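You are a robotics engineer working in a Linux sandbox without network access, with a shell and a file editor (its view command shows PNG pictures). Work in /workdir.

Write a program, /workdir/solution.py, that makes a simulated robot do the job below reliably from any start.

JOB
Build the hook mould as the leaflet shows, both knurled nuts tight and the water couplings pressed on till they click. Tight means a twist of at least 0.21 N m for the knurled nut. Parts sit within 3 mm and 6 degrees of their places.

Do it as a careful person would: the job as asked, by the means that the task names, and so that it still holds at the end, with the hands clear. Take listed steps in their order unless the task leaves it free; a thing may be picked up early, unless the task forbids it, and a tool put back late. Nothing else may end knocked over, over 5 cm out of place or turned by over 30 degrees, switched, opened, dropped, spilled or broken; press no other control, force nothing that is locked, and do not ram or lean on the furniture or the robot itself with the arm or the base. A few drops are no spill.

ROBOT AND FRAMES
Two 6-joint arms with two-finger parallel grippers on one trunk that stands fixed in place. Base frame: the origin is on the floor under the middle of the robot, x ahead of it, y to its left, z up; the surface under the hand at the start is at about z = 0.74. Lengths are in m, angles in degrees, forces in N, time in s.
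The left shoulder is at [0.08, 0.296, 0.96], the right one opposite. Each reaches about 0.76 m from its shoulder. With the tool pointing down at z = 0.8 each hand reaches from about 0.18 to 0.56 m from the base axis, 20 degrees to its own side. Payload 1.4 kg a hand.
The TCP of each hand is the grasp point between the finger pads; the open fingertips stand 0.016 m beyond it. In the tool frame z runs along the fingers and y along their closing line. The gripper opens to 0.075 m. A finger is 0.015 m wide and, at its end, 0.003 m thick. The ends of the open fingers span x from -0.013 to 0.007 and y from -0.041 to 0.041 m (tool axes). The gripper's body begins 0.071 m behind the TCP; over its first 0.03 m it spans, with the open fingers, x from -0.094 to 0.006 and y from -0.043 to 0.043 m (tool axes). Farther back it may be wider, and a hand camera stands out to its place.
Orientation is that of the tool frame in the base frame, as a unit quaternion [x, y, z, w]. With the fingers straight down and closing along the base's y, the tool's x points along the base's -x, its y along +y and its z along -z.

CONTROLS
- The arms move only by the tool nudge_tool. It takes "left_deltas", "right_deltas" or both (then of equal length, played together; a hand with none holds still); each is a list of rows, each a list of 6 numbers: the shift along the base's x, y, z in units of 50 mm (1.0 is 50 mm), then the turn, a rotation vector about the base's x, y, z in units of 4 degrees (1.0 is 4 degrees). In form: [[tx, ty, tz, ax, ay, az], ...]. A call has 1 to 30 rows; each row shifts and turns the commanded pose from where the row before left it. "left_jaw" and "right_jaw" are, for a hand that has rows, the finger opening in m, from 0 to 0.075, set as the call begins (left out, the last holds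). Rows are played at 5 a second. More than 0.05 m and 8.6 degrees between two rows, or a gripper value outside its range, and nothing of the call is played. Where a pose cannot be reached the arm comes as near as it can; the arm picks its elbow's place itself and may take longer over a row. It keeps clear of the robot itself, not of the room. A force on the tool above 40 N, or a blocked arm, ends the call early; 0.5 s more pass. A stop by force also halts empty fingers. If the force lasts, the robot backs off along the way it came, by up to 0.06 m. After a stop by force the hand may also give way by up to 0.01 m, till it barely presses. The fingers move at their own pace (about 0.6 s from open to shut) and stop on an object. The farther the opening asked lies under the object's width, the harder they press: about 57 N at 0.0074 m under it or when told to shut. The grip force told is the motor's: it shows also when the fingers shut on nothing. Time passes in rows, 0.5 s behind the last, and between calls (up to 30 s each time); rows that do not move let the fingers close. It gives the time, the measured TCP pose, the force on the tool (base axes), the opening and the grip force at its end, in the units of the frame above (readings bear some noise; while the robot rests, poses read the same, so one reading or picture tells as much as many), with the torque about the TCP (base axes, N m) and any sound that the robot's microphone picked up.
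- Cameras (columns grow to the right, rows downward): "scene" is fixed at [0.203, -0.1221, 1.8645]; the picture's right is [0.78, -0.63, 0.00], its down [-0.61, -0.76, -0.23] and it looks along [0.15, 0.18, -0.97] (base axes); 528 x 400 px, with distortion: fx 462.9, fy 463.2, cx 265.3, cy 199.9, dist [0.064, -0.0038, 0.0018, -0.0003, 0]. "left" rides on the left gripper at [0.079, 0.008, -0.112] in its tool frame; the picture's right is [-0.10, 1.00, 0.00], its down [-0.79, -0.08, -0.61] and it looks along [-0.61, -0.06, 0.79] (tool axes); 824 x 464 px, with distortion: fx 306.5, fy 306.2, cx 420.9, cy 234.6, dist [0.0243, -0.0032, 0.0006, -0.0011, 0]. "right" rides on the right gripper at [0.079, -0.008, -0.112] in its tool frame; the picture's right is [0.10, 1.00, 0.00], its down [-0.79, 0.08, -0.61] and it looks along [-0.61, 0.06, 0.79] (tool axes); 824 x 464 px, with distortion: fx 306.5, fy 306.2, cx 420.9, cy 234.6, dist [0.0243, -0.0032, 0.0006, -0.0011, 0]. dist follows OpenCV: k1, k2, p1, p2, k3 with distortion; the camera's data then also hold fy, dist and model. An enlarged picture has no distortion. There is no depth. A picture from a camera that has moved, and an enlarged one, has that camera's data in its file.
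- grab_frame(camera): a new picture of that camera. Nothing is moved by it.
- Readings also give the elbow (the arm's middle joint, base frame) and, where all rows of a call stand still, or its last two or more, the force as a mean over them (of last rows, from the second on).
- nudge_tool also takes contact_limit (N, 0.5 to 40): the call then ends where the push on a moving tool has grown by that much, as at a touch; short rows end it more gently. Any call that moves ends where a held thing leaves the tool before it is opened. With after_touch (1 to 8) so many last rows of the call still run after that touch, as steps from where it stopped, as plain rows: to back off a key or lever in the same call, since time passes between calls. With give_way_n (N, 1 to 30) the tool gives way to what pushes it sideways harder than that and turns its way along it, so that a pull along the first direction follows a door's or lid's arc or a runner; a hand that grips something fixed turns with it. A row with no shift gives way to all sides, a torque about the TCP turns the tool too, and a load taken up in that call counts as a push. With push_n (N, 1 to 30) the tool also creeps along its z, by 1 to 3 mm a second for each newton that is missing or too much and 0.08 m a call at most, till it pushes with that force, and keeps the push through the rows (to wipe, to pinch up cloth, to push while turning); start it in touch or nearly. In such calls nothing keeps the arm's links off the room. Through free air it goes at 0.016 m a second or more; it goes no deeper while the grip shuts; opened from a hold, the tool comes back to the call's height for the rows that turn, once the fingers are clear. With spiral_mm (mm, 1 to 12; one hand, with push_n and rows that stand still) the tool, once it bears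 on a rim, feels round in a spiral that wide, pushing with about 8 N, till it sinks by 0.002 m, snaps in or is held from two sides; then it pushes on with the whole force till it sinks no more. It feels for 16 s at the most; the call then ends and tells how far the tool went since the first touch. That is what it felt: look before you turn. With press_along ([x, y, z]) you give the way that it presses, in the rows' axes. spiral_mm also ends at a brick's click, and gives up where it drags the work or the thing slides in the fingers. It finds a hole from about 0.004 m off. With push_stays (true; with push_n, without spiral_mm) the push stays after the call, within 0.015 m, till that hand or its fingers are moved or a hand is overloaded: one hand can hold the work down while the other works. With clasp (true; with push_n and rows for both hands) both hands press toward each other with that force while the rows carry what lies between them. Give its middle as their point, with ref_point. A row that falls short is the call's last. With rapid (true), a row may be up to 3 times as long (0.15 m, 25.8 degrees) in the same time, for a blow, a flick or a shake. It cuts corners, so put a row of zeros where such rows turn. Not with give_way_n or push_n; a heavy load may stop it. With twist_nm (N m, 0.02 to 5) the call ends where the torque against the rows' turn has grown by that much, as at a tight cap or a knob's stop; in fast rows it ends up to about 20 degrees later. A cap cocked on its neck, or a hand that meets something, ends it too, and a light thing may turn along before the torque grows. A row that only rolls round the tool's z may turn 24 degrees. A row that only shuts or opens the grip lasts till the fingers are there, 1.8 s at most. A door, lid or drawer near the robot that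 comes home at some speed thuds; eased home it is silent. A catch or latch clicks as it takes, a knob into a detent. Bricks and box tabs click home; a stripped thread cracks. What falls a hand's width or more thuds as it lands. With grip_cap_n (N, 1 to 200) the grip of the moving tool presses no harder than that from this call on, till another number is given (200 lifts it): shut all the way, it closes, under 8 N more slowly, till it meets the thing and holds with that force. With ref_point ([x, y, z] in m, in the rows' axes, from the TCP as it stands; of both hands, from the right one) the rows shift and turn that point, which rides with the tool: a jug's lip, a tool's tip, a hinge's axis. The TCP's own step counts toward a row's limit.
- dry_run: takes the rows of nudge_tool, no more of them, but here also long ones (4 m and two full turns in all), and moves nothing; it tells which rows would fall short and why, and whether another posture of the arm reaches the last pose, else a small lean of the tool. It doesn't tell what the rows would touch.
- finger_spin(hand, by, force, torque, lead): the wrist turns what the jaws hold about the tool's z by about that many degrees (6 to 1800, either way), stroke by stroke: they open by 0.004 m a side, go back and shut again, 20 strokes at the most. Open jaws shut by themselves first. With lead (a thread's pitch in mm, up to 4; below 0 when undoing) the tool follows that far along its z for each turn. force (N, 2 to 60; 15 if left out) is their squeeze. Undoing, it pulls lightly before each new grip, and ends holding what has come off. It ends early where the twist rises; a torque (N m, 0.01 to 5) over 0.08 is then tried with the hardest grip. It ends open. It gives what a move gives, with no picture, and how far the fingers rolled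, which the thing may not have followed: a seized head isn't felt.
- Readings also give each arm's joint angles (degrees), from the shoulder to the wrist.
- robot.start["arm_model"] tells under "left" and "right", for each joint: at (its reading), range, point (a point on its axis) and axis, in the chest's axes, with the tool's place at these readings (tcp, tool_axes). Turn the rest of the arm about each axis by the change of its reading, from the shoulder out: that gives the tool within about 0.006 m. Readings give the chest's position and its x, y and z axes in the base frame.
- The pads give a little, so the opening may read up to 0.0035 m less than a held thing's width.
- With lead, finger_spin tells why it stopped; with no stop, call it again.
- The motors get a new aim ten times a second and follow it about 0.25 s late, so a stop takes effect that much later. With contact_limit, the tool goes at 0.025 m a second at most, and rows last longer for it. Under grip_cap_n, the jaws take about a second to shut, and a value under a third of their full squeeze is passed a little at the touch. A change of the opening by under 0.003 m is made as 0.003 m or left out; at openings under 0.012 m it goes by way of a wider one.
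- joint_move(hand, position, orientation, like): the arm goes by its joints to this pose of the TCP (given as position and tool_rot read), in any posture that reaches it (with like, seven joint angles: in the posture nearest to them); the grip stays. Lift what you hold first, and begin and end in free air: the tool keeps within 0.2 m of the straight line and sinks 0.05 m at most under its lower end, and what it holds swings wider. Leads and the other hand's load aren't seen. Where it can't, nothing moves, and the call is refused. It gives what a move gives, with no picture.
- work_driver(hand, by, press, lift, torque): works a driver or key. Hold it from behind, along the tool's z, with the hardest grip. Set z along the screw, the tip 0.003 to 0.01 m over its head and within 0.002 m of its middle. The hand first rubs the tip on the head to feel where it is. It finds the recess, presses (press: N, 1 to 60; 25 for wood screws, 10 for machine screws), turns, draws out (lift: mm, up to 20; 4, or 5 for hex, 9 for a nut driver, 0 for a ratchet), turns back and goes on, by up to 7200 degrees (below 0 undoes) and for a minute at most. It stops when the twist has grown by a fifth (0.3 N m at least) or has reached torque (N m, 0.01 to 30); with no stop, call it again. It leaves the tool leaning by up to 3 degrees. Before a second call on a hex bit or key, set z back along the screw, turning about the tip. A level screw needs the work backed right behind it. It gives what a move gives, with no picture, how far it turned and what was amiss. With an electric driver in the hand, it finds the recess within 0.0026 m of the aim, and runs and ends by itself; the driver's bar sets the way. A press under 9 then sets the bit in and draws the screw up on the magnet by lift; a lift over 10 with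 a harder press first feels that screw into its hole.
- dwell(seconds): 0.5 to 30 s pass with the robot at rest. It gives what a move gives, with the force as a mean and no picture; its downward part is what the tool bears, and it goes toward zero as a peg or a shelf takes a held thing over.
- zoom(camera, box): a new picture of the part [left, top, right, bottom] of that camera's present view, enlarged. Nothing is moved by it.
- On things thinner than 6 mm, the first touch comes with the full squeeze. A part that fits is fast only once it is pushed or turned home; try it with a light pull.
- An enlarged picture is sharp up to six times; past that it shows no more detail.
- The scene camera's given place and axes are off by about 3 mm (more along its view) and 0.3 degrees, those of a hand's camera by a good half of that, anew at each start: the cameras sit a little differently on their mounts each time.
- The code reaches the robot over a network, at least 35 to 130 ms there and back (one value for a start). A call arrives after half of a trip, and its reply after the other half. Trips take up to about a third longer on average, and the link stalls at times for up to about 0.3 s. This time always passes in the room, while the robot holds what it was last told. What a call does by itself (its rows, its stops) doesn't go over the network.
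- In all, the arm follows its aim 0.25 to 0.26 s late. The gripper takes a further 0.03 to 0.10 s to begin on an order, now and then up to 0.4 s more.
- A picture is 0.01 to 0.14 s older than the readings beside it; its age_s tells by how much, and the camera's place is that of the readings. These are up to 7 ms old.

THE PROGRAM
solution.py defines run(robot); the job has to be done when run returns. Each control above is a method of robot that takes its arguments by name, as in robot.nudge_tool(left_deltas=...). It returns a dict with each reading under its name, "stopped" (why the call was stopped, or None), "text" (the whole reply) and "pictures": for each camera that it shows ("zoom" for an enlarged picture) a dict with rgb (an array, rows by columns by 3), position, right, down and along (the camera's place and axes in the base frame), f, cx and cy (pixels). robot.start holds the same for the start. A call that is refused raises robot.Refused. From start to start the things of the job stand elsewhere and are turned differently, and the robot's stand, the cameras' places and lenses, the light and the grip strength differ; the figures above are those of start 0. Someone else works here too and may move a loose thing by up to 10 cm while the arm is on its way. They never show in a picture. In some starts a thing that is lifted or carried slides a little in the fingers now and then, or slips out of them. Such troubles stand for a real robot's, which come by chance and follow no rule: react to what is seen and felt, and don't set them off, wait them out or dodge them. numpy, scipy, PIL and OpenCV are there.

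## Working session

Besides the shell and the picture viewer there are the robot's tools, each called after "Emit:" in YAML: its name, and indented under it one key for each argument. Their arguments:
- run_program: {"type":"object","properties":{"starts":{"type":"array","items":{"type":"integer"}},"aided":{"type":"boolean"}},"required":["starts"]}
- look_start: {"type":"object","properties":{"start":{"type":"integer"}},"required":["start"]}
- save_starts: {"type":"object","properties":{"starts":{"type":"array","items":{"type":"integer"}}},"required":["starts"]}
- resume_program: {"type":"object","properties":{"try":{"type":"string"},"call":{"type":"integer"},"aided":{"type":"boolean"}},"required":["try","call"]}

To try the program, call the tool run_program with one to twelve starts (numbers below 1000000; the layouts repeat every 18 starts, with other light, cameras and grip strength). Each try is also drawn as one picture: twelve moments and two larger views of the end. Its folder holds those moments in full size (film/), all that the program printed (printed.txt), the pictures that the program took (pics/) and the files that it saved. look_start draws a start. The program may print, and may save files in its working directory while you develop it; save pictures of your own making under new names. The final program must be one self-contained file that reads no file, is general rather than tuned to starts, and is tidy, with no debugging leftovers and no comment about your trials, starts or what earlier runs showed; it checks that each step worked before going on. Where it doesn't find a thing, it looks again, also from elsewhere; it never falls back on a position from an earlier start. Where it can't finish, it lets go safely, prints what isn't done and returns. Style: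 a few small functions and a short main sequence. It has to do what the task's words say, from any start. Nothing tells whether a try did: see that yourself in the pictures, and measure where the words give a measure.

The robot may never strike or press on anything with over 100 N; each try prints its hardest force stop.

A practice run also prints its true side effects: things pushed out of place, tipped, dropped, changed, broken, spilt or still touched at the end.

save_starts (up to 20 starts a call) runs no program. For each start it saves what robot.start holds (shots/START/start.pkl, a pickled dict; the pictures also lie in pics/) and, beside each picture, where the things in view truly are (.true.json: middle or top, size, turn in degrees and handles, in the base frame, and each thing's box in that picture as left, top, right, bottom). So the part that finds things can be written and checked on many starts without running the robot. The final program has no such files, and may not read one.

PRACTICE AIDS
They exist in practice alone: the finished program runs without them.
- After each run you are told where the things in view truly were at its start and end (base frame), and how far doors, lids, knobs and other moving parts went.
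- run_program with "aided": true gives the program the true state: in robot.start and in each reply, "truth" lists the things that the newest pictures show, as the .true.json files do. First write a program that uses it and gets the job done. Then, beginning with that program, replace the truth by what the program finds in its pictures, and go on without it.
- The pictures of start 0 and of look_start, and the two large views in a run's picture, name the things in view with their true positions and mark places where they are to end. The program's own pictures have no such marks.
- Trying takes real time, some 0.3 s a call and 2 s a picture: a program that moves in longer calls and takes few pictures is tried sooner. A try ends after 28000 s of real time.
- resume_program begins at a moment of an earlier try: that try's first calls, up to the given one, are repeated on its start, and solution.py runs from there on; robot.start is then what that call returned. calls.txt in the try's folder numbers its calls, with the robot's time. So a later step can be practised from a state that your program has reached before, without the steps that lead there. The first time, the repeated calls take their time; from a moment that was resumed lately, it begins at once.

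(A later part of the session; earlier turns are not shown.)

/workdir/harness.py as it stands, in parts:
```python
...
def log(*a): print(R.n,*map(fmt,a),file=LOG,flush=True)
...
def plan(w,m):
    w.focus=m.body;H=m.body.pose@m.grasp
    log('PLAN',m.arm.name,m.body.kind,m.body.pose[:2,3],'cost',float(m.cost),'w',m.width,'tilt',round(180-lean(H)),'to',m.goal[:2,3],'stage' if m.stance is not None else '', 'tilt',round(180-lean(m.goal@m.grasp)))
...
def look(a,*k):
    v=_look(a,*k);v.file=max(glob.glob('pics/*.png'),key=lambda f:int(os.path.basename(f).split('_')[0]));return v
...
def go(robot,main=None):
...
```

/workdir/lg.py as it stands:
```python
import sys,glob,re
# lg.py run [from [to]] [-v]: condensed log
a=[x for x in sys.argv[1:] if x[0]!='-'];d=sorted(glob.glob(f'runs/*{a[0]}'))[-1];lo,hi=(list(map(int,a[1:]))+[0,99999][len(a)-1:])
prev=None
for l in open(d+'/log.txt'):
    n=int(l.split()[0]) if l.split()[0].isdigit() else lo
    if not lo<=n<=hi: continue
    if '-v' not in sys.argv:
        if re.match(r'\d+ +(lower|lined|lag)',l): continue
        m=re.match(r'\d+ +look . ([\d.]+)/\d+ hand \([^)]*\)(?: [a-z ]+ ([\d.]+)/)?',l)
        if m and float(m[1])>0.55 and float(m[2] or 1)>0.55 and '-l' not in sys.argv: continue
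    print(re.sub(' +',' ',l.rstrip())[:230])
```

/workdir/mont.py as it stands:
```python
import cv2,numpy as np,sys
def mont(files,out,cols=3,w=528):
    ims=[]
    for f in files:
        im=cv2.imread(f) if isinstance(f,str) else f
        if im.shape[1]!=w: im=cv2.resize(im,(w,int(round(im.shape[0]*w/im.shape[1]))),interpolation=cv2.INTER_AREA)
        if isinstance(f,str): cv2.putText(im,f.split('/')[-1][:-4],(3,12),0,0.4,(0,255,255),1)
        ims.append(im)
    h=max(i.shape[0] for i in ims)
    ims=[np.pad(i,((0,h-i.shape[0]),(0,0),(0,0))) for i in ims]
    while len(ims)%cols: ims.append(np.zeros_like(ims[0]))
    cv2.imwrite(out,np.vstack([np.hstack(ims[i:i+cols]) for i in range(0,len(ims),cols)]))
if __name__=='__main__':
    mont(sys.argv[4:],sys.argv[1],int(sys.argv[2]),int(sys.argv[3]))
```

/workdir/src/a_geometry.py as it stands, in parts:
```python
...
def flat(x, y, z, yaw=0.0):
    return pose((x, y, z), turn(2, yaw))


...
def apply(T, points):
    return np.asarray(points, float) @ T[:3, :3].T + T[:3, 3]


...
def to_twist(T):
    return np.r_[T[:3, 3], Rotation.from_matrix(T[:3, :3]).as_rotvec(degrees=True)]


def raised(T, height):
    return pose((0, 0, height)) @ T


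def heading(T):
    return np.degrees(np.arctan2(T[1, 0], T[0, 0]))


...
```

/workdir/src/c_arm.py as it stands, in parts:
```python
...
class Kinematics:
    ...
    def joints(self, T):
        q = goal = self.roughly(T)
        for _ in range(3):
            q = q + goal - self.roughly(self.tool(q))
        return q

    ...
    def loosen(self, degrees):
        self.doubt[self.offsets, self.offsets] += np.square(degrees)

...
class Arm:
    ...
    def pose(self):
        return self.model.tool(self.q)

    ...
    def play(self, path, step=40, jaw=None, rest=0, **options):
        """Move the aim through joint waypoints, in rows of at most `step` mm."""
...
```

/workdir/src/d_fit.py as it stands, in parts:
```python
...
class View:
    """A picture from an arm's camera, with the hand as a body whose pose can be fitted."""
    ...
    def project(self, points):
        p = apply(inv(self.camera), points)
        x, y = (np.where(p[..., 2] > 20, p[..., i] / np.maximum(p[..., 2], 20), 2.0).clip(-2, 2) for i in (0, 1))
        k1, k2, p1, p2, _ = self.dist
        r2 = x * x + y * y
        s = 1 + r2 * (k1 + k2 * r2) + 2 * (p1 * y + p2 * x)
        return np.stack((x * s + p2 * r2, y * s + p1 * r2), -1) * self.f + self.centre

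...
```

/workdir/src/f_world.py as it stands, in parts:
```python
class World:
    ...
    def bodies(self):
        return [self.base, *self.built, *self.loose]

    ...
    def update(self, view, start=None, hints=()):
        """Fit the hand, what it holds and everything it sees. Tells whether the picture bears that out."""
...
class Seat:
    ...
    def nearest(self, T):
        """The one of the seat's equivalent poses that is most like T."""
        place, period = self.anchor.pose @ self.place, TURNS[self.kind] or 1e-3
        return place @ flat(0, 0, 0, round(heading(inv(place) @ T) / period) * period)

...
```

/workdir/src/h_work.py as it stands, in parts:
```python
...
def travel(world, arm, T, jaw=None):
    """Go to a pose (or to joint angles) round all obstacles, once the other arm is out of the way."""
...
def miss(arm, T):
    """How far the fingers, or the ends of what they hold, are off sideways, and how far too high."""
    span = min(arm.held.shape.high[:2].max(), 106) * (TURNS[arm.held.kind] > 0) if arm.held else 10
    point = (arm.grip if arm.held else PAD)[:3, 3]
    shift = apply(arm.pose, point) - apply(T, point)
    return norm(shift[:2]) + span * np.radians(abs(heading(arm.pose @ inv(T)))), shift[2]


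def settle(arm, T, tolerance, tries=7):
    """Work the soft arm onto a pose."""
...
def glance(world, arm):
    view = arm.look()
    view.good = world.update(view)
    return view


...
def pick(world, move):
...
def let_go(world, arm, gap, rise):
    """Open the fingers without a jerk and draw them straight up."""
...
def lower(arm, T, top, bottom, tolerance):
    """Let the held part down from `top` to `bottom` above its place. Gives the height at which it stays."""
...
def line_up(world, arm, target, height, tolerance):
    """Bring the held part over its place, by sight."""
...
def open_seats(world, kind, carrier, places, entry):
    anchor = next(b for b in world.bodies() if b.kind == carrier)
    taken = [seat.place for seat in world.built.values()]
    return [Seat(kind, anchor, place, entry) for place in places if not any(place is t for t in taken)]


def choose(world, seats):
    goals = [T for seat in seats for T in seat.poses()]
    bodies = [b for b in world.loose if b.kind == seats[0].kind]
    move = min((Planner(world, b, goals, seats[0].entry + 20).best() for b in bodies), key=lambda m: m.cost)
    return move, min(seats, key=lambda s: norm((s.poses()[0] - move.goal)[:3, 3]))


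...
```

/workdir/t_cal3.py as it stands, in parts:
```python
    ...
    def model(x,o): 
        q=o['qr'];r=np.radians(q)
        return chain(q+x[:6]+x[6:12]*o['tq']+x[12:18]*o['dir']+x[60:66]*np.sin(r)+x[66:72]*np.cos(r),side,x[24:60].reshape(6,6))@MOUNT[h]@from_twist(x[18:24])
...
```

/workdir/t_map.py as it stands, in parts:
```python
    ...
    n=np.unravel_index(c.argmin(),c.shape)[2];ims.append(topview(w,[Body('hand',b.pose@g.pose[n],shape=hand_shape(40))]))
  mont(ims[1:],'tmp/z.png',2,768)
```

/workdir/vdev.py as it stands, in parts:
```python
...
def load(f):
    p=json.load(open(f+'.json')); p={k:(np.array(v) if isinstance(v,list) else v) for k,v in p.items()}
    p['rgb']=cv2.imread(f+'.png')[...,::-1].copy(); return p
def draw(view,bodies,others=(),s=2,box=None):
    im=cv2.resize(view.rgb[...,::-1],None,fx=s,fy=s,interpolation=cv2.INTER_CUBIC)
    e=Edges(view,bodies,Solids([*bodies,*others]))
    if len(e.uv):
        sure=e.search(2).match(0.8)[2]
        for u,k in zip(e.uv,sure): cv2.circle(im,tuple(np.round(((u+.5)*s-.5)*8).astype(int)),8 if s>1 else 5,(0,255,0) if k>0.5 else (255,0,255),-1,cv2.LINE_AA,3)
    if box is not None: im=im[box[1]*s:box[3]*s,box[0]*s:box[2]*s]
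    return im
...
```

```bash
cd /workdir; python3 lg.py 018_start0 466 -v; python3 lg.py 018_start0 250 271 -v; cat > sh.py <<'E'
import sys,glob,pickle,cv2
from mont import mont
# sh.py run n1 n2 .. [-r raw] [-f full] : overlays of the looks nearest to these calls
a=[x for x in sys.argv[1:] if x[0]!='-'];d=sorted(glob.glob(f'runs/*{a[0]}'))[-1];V=pickle.load(open(d+'/views.pkl','rb'));ims=[]
for n in a[1:]:
    v=min(V,key=lambda v:abs(v['n']-int(n.rstrip('r'))))
    im=cv2.resize(cv2.imread(d+'/'+v['file']),None,fx=2,fy=2,interpolation=cv2.INTER_CUBIC) if n[-1]=='r' or '-r' in sys.argv else cv2.imread(f"{d}/ov/{v['n']:04d}.jpg")
    im=im if '-f' in sys.argv else im[120:680,440:1240].copy();cv2.putText(im,str(v['n']),(8,28),0,1,(0,255,255),2);ims.append(im)
mont(ims,'tmp/z.png',2 if len(ims)<5 else 3,750 if len(ims)<5 else 560)
E
python3 sh.py 018_start0 271r 466r 429r 480
```

```text
466 look l 0.70/939 hand (1.5 1.3 0.7 -0.0 0.1 -0.1) runner bar 0.75/54 true(-1.5 1.0 2.6 -4.3 5.5)
466 seated 0.75 (-0.5 0.4 0.1 0.4 -2.5 4.5)
466 MARK cover plate t=539 cpu=41
466 PLAN right cover plate (522.2 -169.1) cost 1.34 w 56.00 tilt 30 to (413.9 99.8) tilt 30
469 look r 0.66/491 hand (-0.9 0.1 -2.1 0.2 0.2 -0.0) cover plate 0.83/111 true(-0.7 -0.2 1.0 0.4 0.0) insert:0.39
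471 look r 0.63/430 hand (-0.1 0.2 0.0 0.0 0.1 -0.1) cover plate 0.81/131 true(-0.4 -0.0 1.0 0.4 0.0) insert:0.37 runner bar:0.40
478 look r 0.61/323 hand (-0.4 0.4 0.8 -0.0 0.0 -0.2) cover plate 0.80/132 true(-0.0 0.4 1.0 0.3 0.0) pocket plate:0.41 insert:0.41 insert:0.30
481 ! nudge_tool stopped in row 5 (right hand): the held thing left the tool; the commanded pose is now the measured one right joints allow a turn about the tool's z of: [200.0, -30.0] | stopped in row 5 (right hand): the held thi
481 PRINT stopped in row 5 (right hand): the held thing left the tool; the commanded pose is now the measured one
481 END cpu 43.49
253 look l 0.71/862 hand (-0.3 -0.4 0.5 0.1 0.0 0.0) insert 0.64/178 true(0.4 1.5 0.9 1.1 0.8)
253 lined 25.50 (0.9 24.8)
261 look l 0.69/871 hand (-0.3 0.1 -0.2 -0.0 -0.1 0.0) insert 0.65/178 true(0.0 0.9 1.4 0.9 0.6) insert:0.32
261 lined 17.50 (0.5 17.4)
262 lower 14.50 (1.1 12.9)
263 lower 11.50 (0.4 11.5)
264 lower 8.50 (0.2 8.5)
265 lower 0.50 (1.2 3.0)
266 lower -5 (0.9 2.0)
267 look l 0.70/846 hand (-0.8 -0.7 -0.4 -0.0 0.1 0.2) insert 0.61/178 true(0.3 0.7 1.4 1.3 0.9) insert:0.39
267 ended 2.00 (1.2 -0.1 2.5 0.1 -0.0 -0.3)
271 look l 0.75/843 hand (-0.1 0.1 1.1 0.1 0.0 0.1) insert 0.65/155 true(0.8 1.2 4.2 1.5 0.2)
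271 seated 0.65 (1.5 -0.0 0.5 -0.2 0.9 -0.4)
271 MARK insert t=314 cpu=27
271 PLAN right insert (317.9 -219.2) cost 1.22 w 48 tilt 10 to (417.3 31.2) tilt 10
```

View /workdir/tmp/z.png

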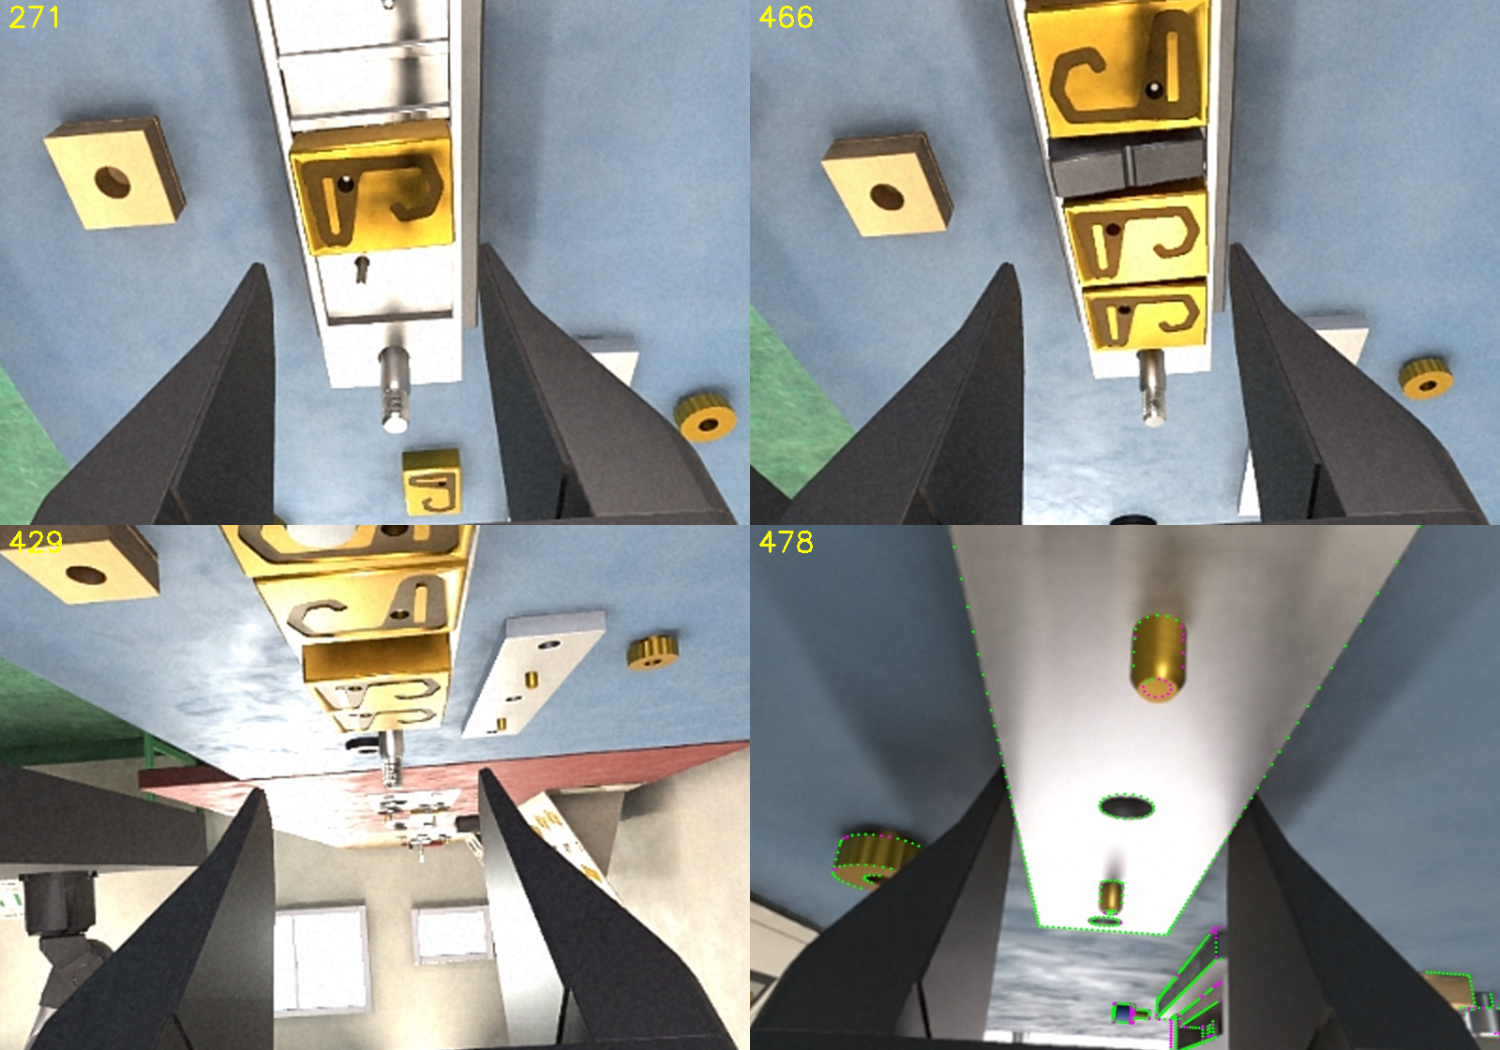

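View /workdir/runs/018_start0/film.png

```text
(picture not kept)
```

```bash
cd /workdir; grep -E "look.*(insert|runner bar|pocket plate) [01]" runs/018_start0/log.txt | sed -E 's/ +look . [^ ]+ hand \([^)]*\)//' | cut -c1-75 | awk '$1>200' | paste - - | head -40; python3 - <<'E'
import json
for t in json.load(open('shots/0/pics/000_scene.true.json'))['things']: print(t['name'],t['size'],t['foot_top_z'],{k:v for k,v in t.items() if k not in('name','size','foot_top_z','centre','yaw','tilt','box')},end='; ')
E
```

```text
207 pocket plate 0.71/463 true(1.2 -2.0 0.0 0.5 0.0)	209 pocket plate 0.67/519 true(0.8 -2.5 0.0 0.6 0.0)
212 pocket plate 0.69/532 true(0.8 -2.1 0.0 0.5 0.0)	217 pocket plate 0.72/533 true(-0.5 -1.0 -1.0 0.4 -0.1)
221 pocket plate 0.68/531 true(-0.0 -1.5 -1.3 0.0 0.3)	223 pocket plate 0.70/531 true(0.3 -2.0 -1.7 0.1 0.8)
234 pocket plate 0.72/517 true(-0.5 -1.0 -2.3 0.0 -0.3)	238 pocket plate 0.74/475 true(0.2 -0.2 -0.2 0.1 -0.1)
240 insert 0.78/145 true(-0.3 -0.7 0.0 0.8 0.0)	242 insert 0.74/174 true(-0.1 -0.6 0.0 1.2 0.0) ejector plate:0.41 spring:0
245 insert 0.73/178 true(-0.2 -0.7 0.0 1.5 0.0)	249 insert 0.60/179 true(-0.1 1.9 1.1 0.9 -0.4)
253 insert 0.64/178 true(0.4 1.5 0.9 1.1 0.8)	261 insert 0.65/178 true(0.0 0.9 1.4 0.9 0.6) insert:0.32
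267 insert 0.61/178 true(0.3 0.7 1.4 1.3 0.9) insert:0.39	271 insert 0.65/155 true(0.8 1.2 4.2 1.5 0.2)
274 insert 0.76/151 true(0.6 0.0 0.0 0.8 0.0) nut:0.25	278 insert 0.73/173 true(0.5 0.5 0.0 1.0 0.0)
287 insert 0.71/179 true(0.3 1.7 0.0 1.0 0.0) insert:0.39 cover plate:0.43 	291 insert 0.66/176 true(-0.5 -1.2 0.9 0.7 0.8) wooden block:0.31 coupling:
296 insert 0.67/177 true(-0.4 -0.9 1.2 0.6 0.5) coupling:0.05	302 insert 0.66/174 true(-0.4 -1.3 1.4 0.0 0.7)
305 insert 0.64/170 true(0.4 -1.2 2.0 0.0 0.7)	318 insert 0.70/147 true(0.3 -0.8 1.6 0.2 0.3) insert:0.40 insert:0.25
322 insert 0.74/142 true(0.2 -0.4 2.3 -0.0 0.9)	325 insert 0.73/158 true(-1.0 -0.9 0.0 -0.5 0.0) insert:0.21
329 insert 0.76/158 true(-1.3 -0.7 0.0 -0.4 0.0) insert:0.13	333 insert 0.73/155 true(-1.1 -0.3 0.0 -1.1 0.0)
338 insert 0.74/155 true(-0.2 1.8 1.1 -1.3 -0.4) insert:0.38	342 insert 0.74/150 true(0.2 1.1 0.7 -1.1 -0.0) insert:0.40 insert:0.41 ins
350 insert 0.71/150 true(-0.1 2.0 0.7 -1.1 -0.3) insert:0.35 insert:0.41	358 insert 0.73/150 true(0.1 2.2 0.9 -1.1 0.8) insert:0.39
372 insert 0.69/103 true(-0.4 1.7 0.9 -1.1 -0.1)	376 insert 0.72/133 true(-0.3 0.2 1.5 0.0 0.7)
378 insert 0.76/166 true(-0.4 1.8 0.0 -0.3 0.0) ring:0.18 nut:0.36	386 insert 0.74/140 true(-1.2 1.6 0.0 0.4 0.0) ring:0.29 nut:0.39
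391 insert 0.75/132 true(-1.1 1.4 0.0 0.3 0.0) ring:0.31	397 insert 0.63/132 true(-0.0 1.5 0.1 -0.0 -0.4) insert:0.41
399 insert 0.52/124 true(-0.4 0.3 0.9 -0.7 -0.6)	407 insert 0.51/124 true(-0.1 0.5 0.6 -0.2 -0.2)
409 insert 0.64/116 true(-0.1 0.4 -0.1 -0.2 -0.4)	425 insert 0.66/50 true(-0.1 1.7 0.3 0.1 0.4)
429 insert 0.80/125 true(-0.3 -0.2 0.5 -0.3 -0.9) insert:0.43	431 runner bar 0.65/72 true(0.6 -0.6 0.0 -1.1 0.0) insert:0.44 insert:0.41 
436 runner bar 0.61/84 true(0.1 -0.8 0.0 -1.1 0.0)	439 runner bar 0.59/78 true(0.5 -0.9 0.0 -0.6 0.0)
443 runner bar 0.58/78 true(-0.2 0.6 1.6 0.3 -0.2) insert:0.41 cover plate:	445 runner bar 0.58/78 true(0.1 -0.4 1.4 -0.8 -0.1) insert:0.42
453 runner bar 0.67/56 true(0.0 -0.8 1.2 -0.3 -0.3)	456 runner bar 0.70/57 true(-0.6 -0.5 1.3 -0.1 -0.2)
462 runner bar 0.72/54 true(-0.6 -0.4 1.4 0.0 0.6)	466 runner bar 0.75/54 true(-1.5 1.0 2.6 -4.3 5.5)
mould base [0.262, 0.08, 0.098] [0.74, 0.838] {}; spacer block [0.03, 0.056, 0.03] [0.74, 0.77] {}; return spring [0.017, 0.016, 0.019] [0.74, 0.759] {}; spacer block [0.03, 0.056, 0.03] [0.74, 0.77] {}; return spring [0.017, 0.016, 0.019] [0.74, 0.759] {}; ejector plate [0.176, 0.05, 0.055] [0.74, 0.795] {}; pocket plate [0.242, 0.056, 0.016] [0.74, 0.756] {}; cavity insert [0.036, 0.048, 0.016] [0.74, 0.756] {}; cavity insert [0.036, 0.048, 0.016] [0.74, 0.756] {}; cavity insert [0.036, 0.048, 0.016] [0.74, 0.756] {}; cavity insert [0.036, 0.048, 0.016] [0.74, 0.756] {}; runner bar [0.014, 0.048, 0.016] [0.74, 0.756] {}; cover plate [0.242, 0.056, 0.022] [0.74, 0.762] {}; sprue bush [0.022, 0.022, 0.03] [0.74, 0.769] {}; locating ring [0.046, 0.046, 0.01] [0.74, 0.75] {}; knurled nut [0.03, 0.03, 0.014] [0.74, 0.754] {}; 
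```

```bash
cd /workdir
echo runs/018_start0/w_238.pkl > tmp/resume.txt
cat > solution.py <<'E'
import sys
sys.path.insert(0,'/workdir')
import harness
from harness import *
def zoom(w,arm,point,half=50,name=None):
    v=arm.look();w.update(v);u=v.project(np.array(point));box=[int(u[0]-half),int(u[1]-half*.563),int(u[0]+half),int(u[1]+half*.563)]
    z=View(arm.robot.zoom(camera=arm.name,box=box)['pictures']['zoom'],arm);z.hand=v.hand
    cv2.imwrite(f'z_{name}.png',z.rgb[...,::-1]);cv2.imwrite(f'zo_{name}.png',draw(z,w.bodies()+([arm.held] if arm.held else []),[z.hand],1));return z
def main(w):
    arm=w.arms[0];P=next(b for b in w.built if b.kind=='pocket plate')
    zoom(w,arm,apply(P.pose,(-20,0,12)),75,'a')
    travel(w,arm,flat(*apply(P.pose,(-29,0,95)),heading(P.pose)-90+(180 if heading(P.pose)<0 else 0))@DOWN@pose((10,0,0)),jaw=75)
    zoom(w,arm,apply(P.pose,(-29,0,12)),68,'b')
    seats=open_seats(w,*STEPS[4]);move,seat=choose(w,seats);plan(w,move);pick(w,move);b=move.body
    target=lambda:seat.nearest(move.goal)
    settle(arm,raised(arm.pose,25),3);travel(w,arm,raised(target()@inv(arm.grip),33));glance(w,arm)
    line_up(w,arm,target,17.5,0.5);zoom(w,arm,apply(b.pose,(0,0,0)),100,'c');T=target()@inv(arm.grip)
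    lower(arm,T,17.5,-5,0.5);glance(w,arm);q=arm.q
    for d in (10,20,30,45):
        arm.play([arm.model.joints(raised(T,-d))+arm.sag],step=8,rest=2);arm.model.loosen(.2);glance(w,arm)
        log('press',d,miss(arm,T),np.array(arm.reply['left_ft_force']),to_twist(inv(target())@b.pose),[(t['centre'],t['tilt']) for t in harness.R.truth if 'insert' in t['name'] and t['centre'][2]>.78])
    zoom(w,arm,apply(b.pose,(0,0,8)),100,'d')
    w.built[b]=seat;arm.play([q]);let_go(w,arm,56,45);zoom(w,arm,apply(b.pose,(0,0,8)),68,'e')
def run(robot): harness.go(robot,main)
E
```

```text
(no output)
```

Emit:
resume_program:
  try: "018_start0"
  call: 238
  aided: true

```text
start 0: the program ran to its end; ended at 335 s after 60 calls; force stops 0; side effects: none; picture: runs/019_start0/film.png
truly, at the start (base frame, m): mould base middle [0.41, 0.09, 0.789], turned -90.0 degrees; spacer block middle [0.553, 0.272, 0.755], turned -82.0 degrees; return spring middle [0.323, 0.286, 0.75], turned 169.0 degrees; spacer block middle [0.257, -0.043, 0.755], turned -83.0 degrees; return spring middle [0.36, -0.1, 0.75], turned 154.0 degrees; ejector plate middle [0.536, 0.145, 0.767], turned 124.0 degrees; pocket plate middle [0.561, 0.487, 0.748], turned 45.0 degrees; cavity insert middle [0.254, 0.304, 0.748], turned 38.0 degrees; cavity insert middle [0.38, 0.305, 0.748], turned 118.0 degrees; cavity insert middle [0.423, -0.173, 0.748], turned -179.0 degrees; cavity insert middle [0.296, -0.221, 0.748], turned -155.0 degrees; runner bar middle [0.299, 0.178, 0.748], turned 143.0 degrees; cover plate middle [0.502, -0.186, 0.751], turned -91.0 degrees; sprue bush middle [0.239, 0.085, 0.755], turned 87.0 degrees; locating ring middle [0.375, -0.343, 0.745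], turned -124.0 degrees; knurled nut middle [0.347, 0.475, 0.747], turned -21.0 degrees
truly, at the end (base frame, m): mould base middle [0.41, 0.09, 0.789], turned -90.0 degrees; spacer block middle [0.41, -0.016, 0.771], turned -90.0 degrees; ejector plate middle [0.41, 0.09, 0.783], turned 90.0 degrees; pocket plate middle [0.41, 0.09, 0.794], turned -90.0 degrees; cavity insert middle [0.405, 0.057, 0.814], turned -90.0 degrees; cavity insert middle [0.38, 0.305, 0.748], turned 118.0 degrees; cavity insert middle [0.423, -0.173, 0.748], turned -179.0 degrees; cavity insert middle [0.296, -0.221, 0.748], turned -155.0 degrees; runner bar middle [0.299, 0.178, 0.748], turned 143.0 degrees; cover plate middle [0.502, -0.186, 0.751], turned -91.0 degrees; sprue bush middle [0.239, 0.085, 0.755], turned 87.0 degrees; locating ring middle [0.375, -0.343, 0.745], turned -124.0 degrees; knurled nut middle [0.347, 0.475, 0.747], turned -21.0 degrees; water coupling middle [0.47, 0.259, 0.749], turned 169.0 degrees; knurled nut middle [0.58, -0.123, 0.747], turned -83.0 degrees; bush holder middle [0.3, 0.05, 0.749], turned -90.0 degrees
```

```bash
cd /workdir; python3 lg.py 019_start0 -v | tail -32 | cut -c1-220; cd runs/019_start0; python3 -c "
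import sys;sys.path.insert(0,'/workdir')
import cv2
from mont import mont
mont([cv2.imread(f) for f in ('z_a.png','zo_b.png','z_c.png','z_d.png')],'/workdir/tmp/z.png',2,824)"
```

```text
245 look l 0.70/709 hand (-0.8 -1.1 -1.0 0.1 -0.1 0.0) insert 0.78/146 true(-0.2 -0.6 0.0 0.7 0.0)
248 look l 0.60/596 hand (1.2 0.6 -0.1 -0.1 0.1 0.0) insert 0.73/175 true(-0.3 -0.7 0.0 1.2 0.0) ejector plate:0.42 spring:0.35
252 look l 0.61/520 hand (-0.2 0.7 0.1 -0.0 -0.0 -0.2) insert 0.73/179 true(-0.2 -1.1 0.0 1.5 0.0)
256 look l 0.69/854 hand (1.5 -0.1 1.5 0.2 0.2 -0.1) insert 0.63/179 true(-0.3 1.3 1.4 1.5 -0.5)
260 look l 0.71/858 hand (-0.6 -0.2 -0.5 -0.0 -0.1 0.0) insert 0.64/179 true(0.6 1.1 1.6 1.1 0.8)
260 lined 25.50 (0.5 25.2)
267 look l 0.71/861 hand (-1.3 -0.3 -0.3 -0.1 -0.1 0.2) insert 0.66/179 true(-0.4 0.8 1.6 1.0 0.9) insert:0.45
267 lined 17.50 (1.5 18.3)
272 look l 0.69/882 hand (-0.0 -0.1 0.4 0.0 0.0 0.0) insert 0.66/178 true(0.5 1.0 1.0 0.9 0.5) insert:0.32
272 lined 17.50 (0.6 16.8)
277 look l 0.71/872 hand (-0.0 -0.2 0.1 0.0 0.0 -0.0) insert 0.66/178 true(-0.1 1.3 1.5 1.0 1.8) insert:0.44
278 ! zoom None 4.07 times; it has an f, cx and cy of its own
279 lower 14.50 (0.9 17.3)
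280 lower 11.50 (1.2 13.5)
281 lower 8.50 (1.0 12.9)
282 look l 0.71/891 hand (0.1 -0.1 -0.1 0.0 0.0 -0.0) insert 0.67/178 true(-0.0 1.5 1.9 1.0 1.8) insert:0.33
284 look l 0.69/892 hand (0.6 0.1 -0.4 0.0 0.0 -0.1) insert 0.65/178 true(0.0 1.5 1.8 0.8 1.7) insert:0.33
284 press 10 (1.1 13.1) (-0.4 0.2 6.4) (-1.1 0.3 13.0 0.3 0.1 0.2) [([0.41, 0.064, 0.819], 2)]
285 lag (-0.1 2.8 2.3 -5.4 -1.0 0.4) (-39.3 44.0 77.6 56.6 -1.7 46.5)
286 look l 0.71/879 hand (0.1 -0.1 -1.0 -0.0 0.1 0.0) insert 0.66/178 true(0.2 1.4 1.2 0.8 1.1) insert:0.29
286 press 20 (1.2 13.7) (-1.9 -1.1 10.3) (-1.2 0.3 13.5 0.9 -0.2 0.2) [([0.41, 0.064, 0.819], 2)]
287 lag (-0.0 3.8 3.0 -7.1 -0.8 0.5) (-39.3 44.1 77.7 56.5 -1.8 46.4)
288 look l 0.70/897 hand (-0.2 -0.1 -0.5 0.0 -0.0 0.0) insert 0.65/178 true(0.2 1.7 1.3 0.8 1.1) insert:0.30
288 press 30 (0.9 13.6) (-1.4 -1.7 15.0) (-1.1 0.4 13.3 0.9 -0.1 0.2) [([0.41, 0.064, 0.819], 2)]
289 lag (0.3 5.4 3.7 -9.3 -0.1 0.6) (-39.6 44.1 77.9 56.3 -2.5 46.3)
290 look l 0.70/893 hand (0.1 0.3 -0.4 -0.0 0.0 0.1) insert 0.65/178 true(0.1 1.7 1.5 0.9 0.6) insert:0.31
290 press 45 (1.0 13.4) (-1.6 -1.3 19.7) (-1.0 0.4 13.2 1.4 0.3 0.2) [([0.41, 0.064, 0.819], 2)]
291 look l 0.69/893 hand (0.0 0.0 0.0 0.0 0.0 0.0) insert 0.62/178 true(0.0 1.6 1.5 1.0 0.6) insert:0.32
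292 ! zoom None 4.07 times; it has an f, cx and cy of its own
297 look l 0.67/823 hand (0.0 0.4 1.0 0.0 0.1 0.1) insert 0.25/128 true(-4.5 -5.7 -3.5 -0.0 27.6) insert:0.25 ring:0.35
298 ! zoom None 5.99 times; it has an f, cx and cy of its own
298 END cpu 7.03
```

View /workdir/tmp/z.png

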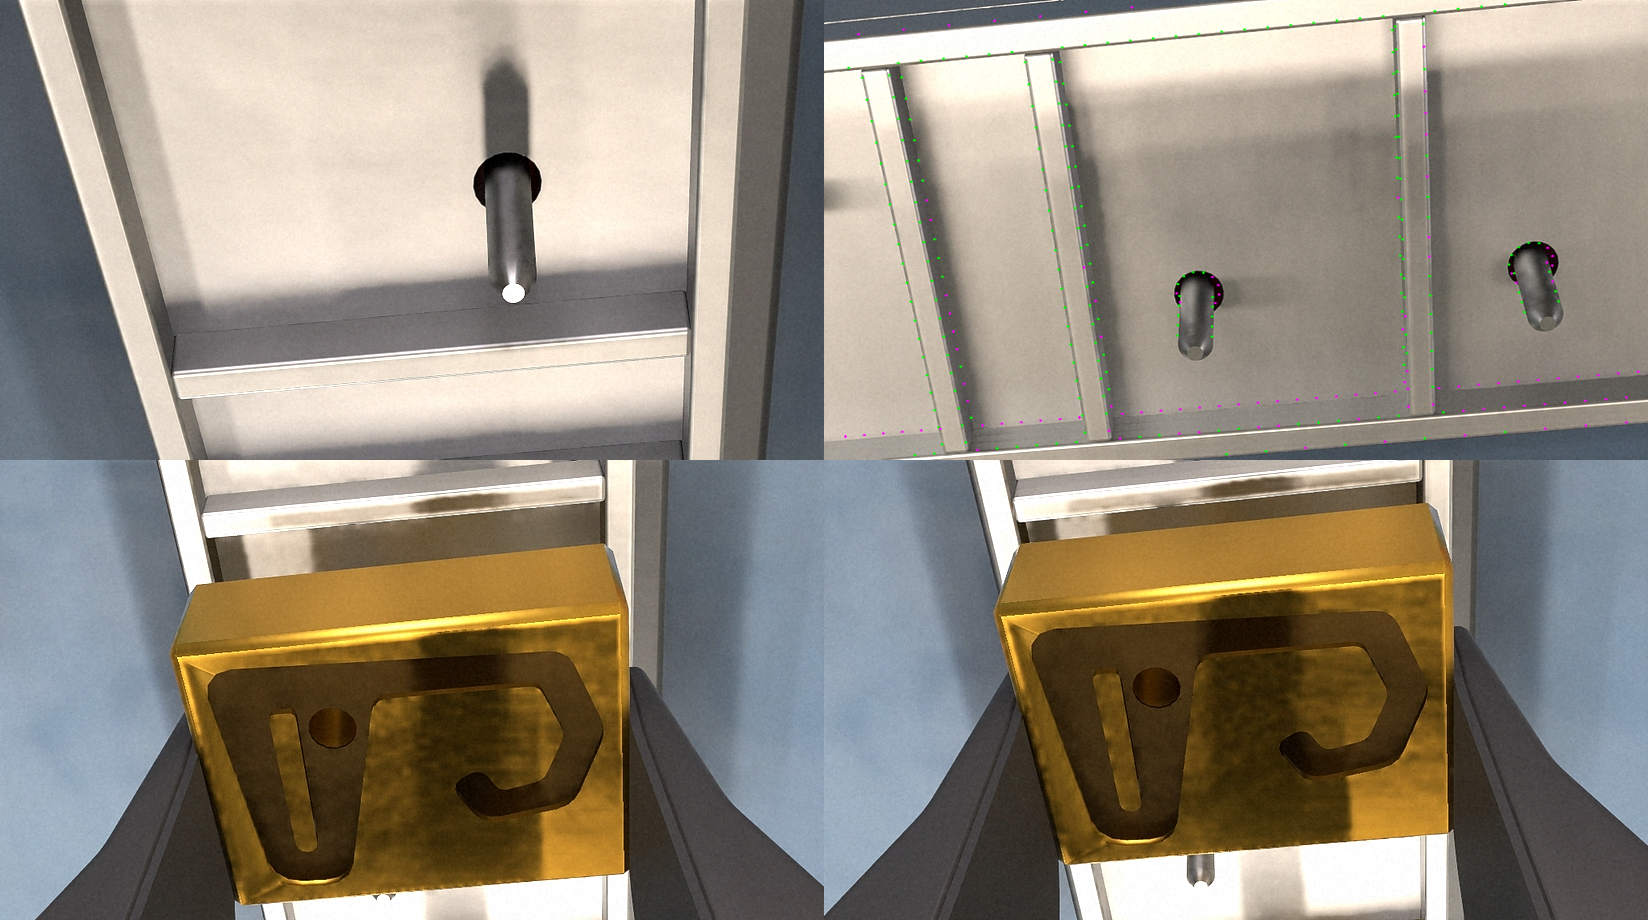

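```bash
cd /workdir; wc -l src/*.py *.py; ls runs | tail -5
```

```text
   172 src/a_geometry.py
    72 src/b_parts.py
   169 src/c_arm.py
   208 src/d_fit.py
   131 src/e_find.py
   125 src/f_world.py
   164 src/g_plan.py
   237 src/h_work.py
    41 dev.py
    55 harness.py
    46 kin.py
    24 kin0.py
    12 lg.py
    27 meas.py
    14 mont.py
    22 reach.py
     9 sh.py
    43 shapes_dev.py
    24 solution.py
     9 t_base.py
    37 t_cal.py
    42 t_cal2.py
    28 t_cal3.py
    13 t_dims.py
    12 t_find.py
    26 t_finger.py
    14 t_fr.py
    14 t_lag.py
    16 t_leaf.py
    15 t_map.py
    20 t_mount.py
    16 t_mount2.py
    14 t_plan.py
    10 t_wb.py
    11 t_why.py
    20 t_world.py
    21 t_zoom.py
    55 vdev.py
  1988 total
015_start55
015_start56
017_start0
018_start0
019_start0
```

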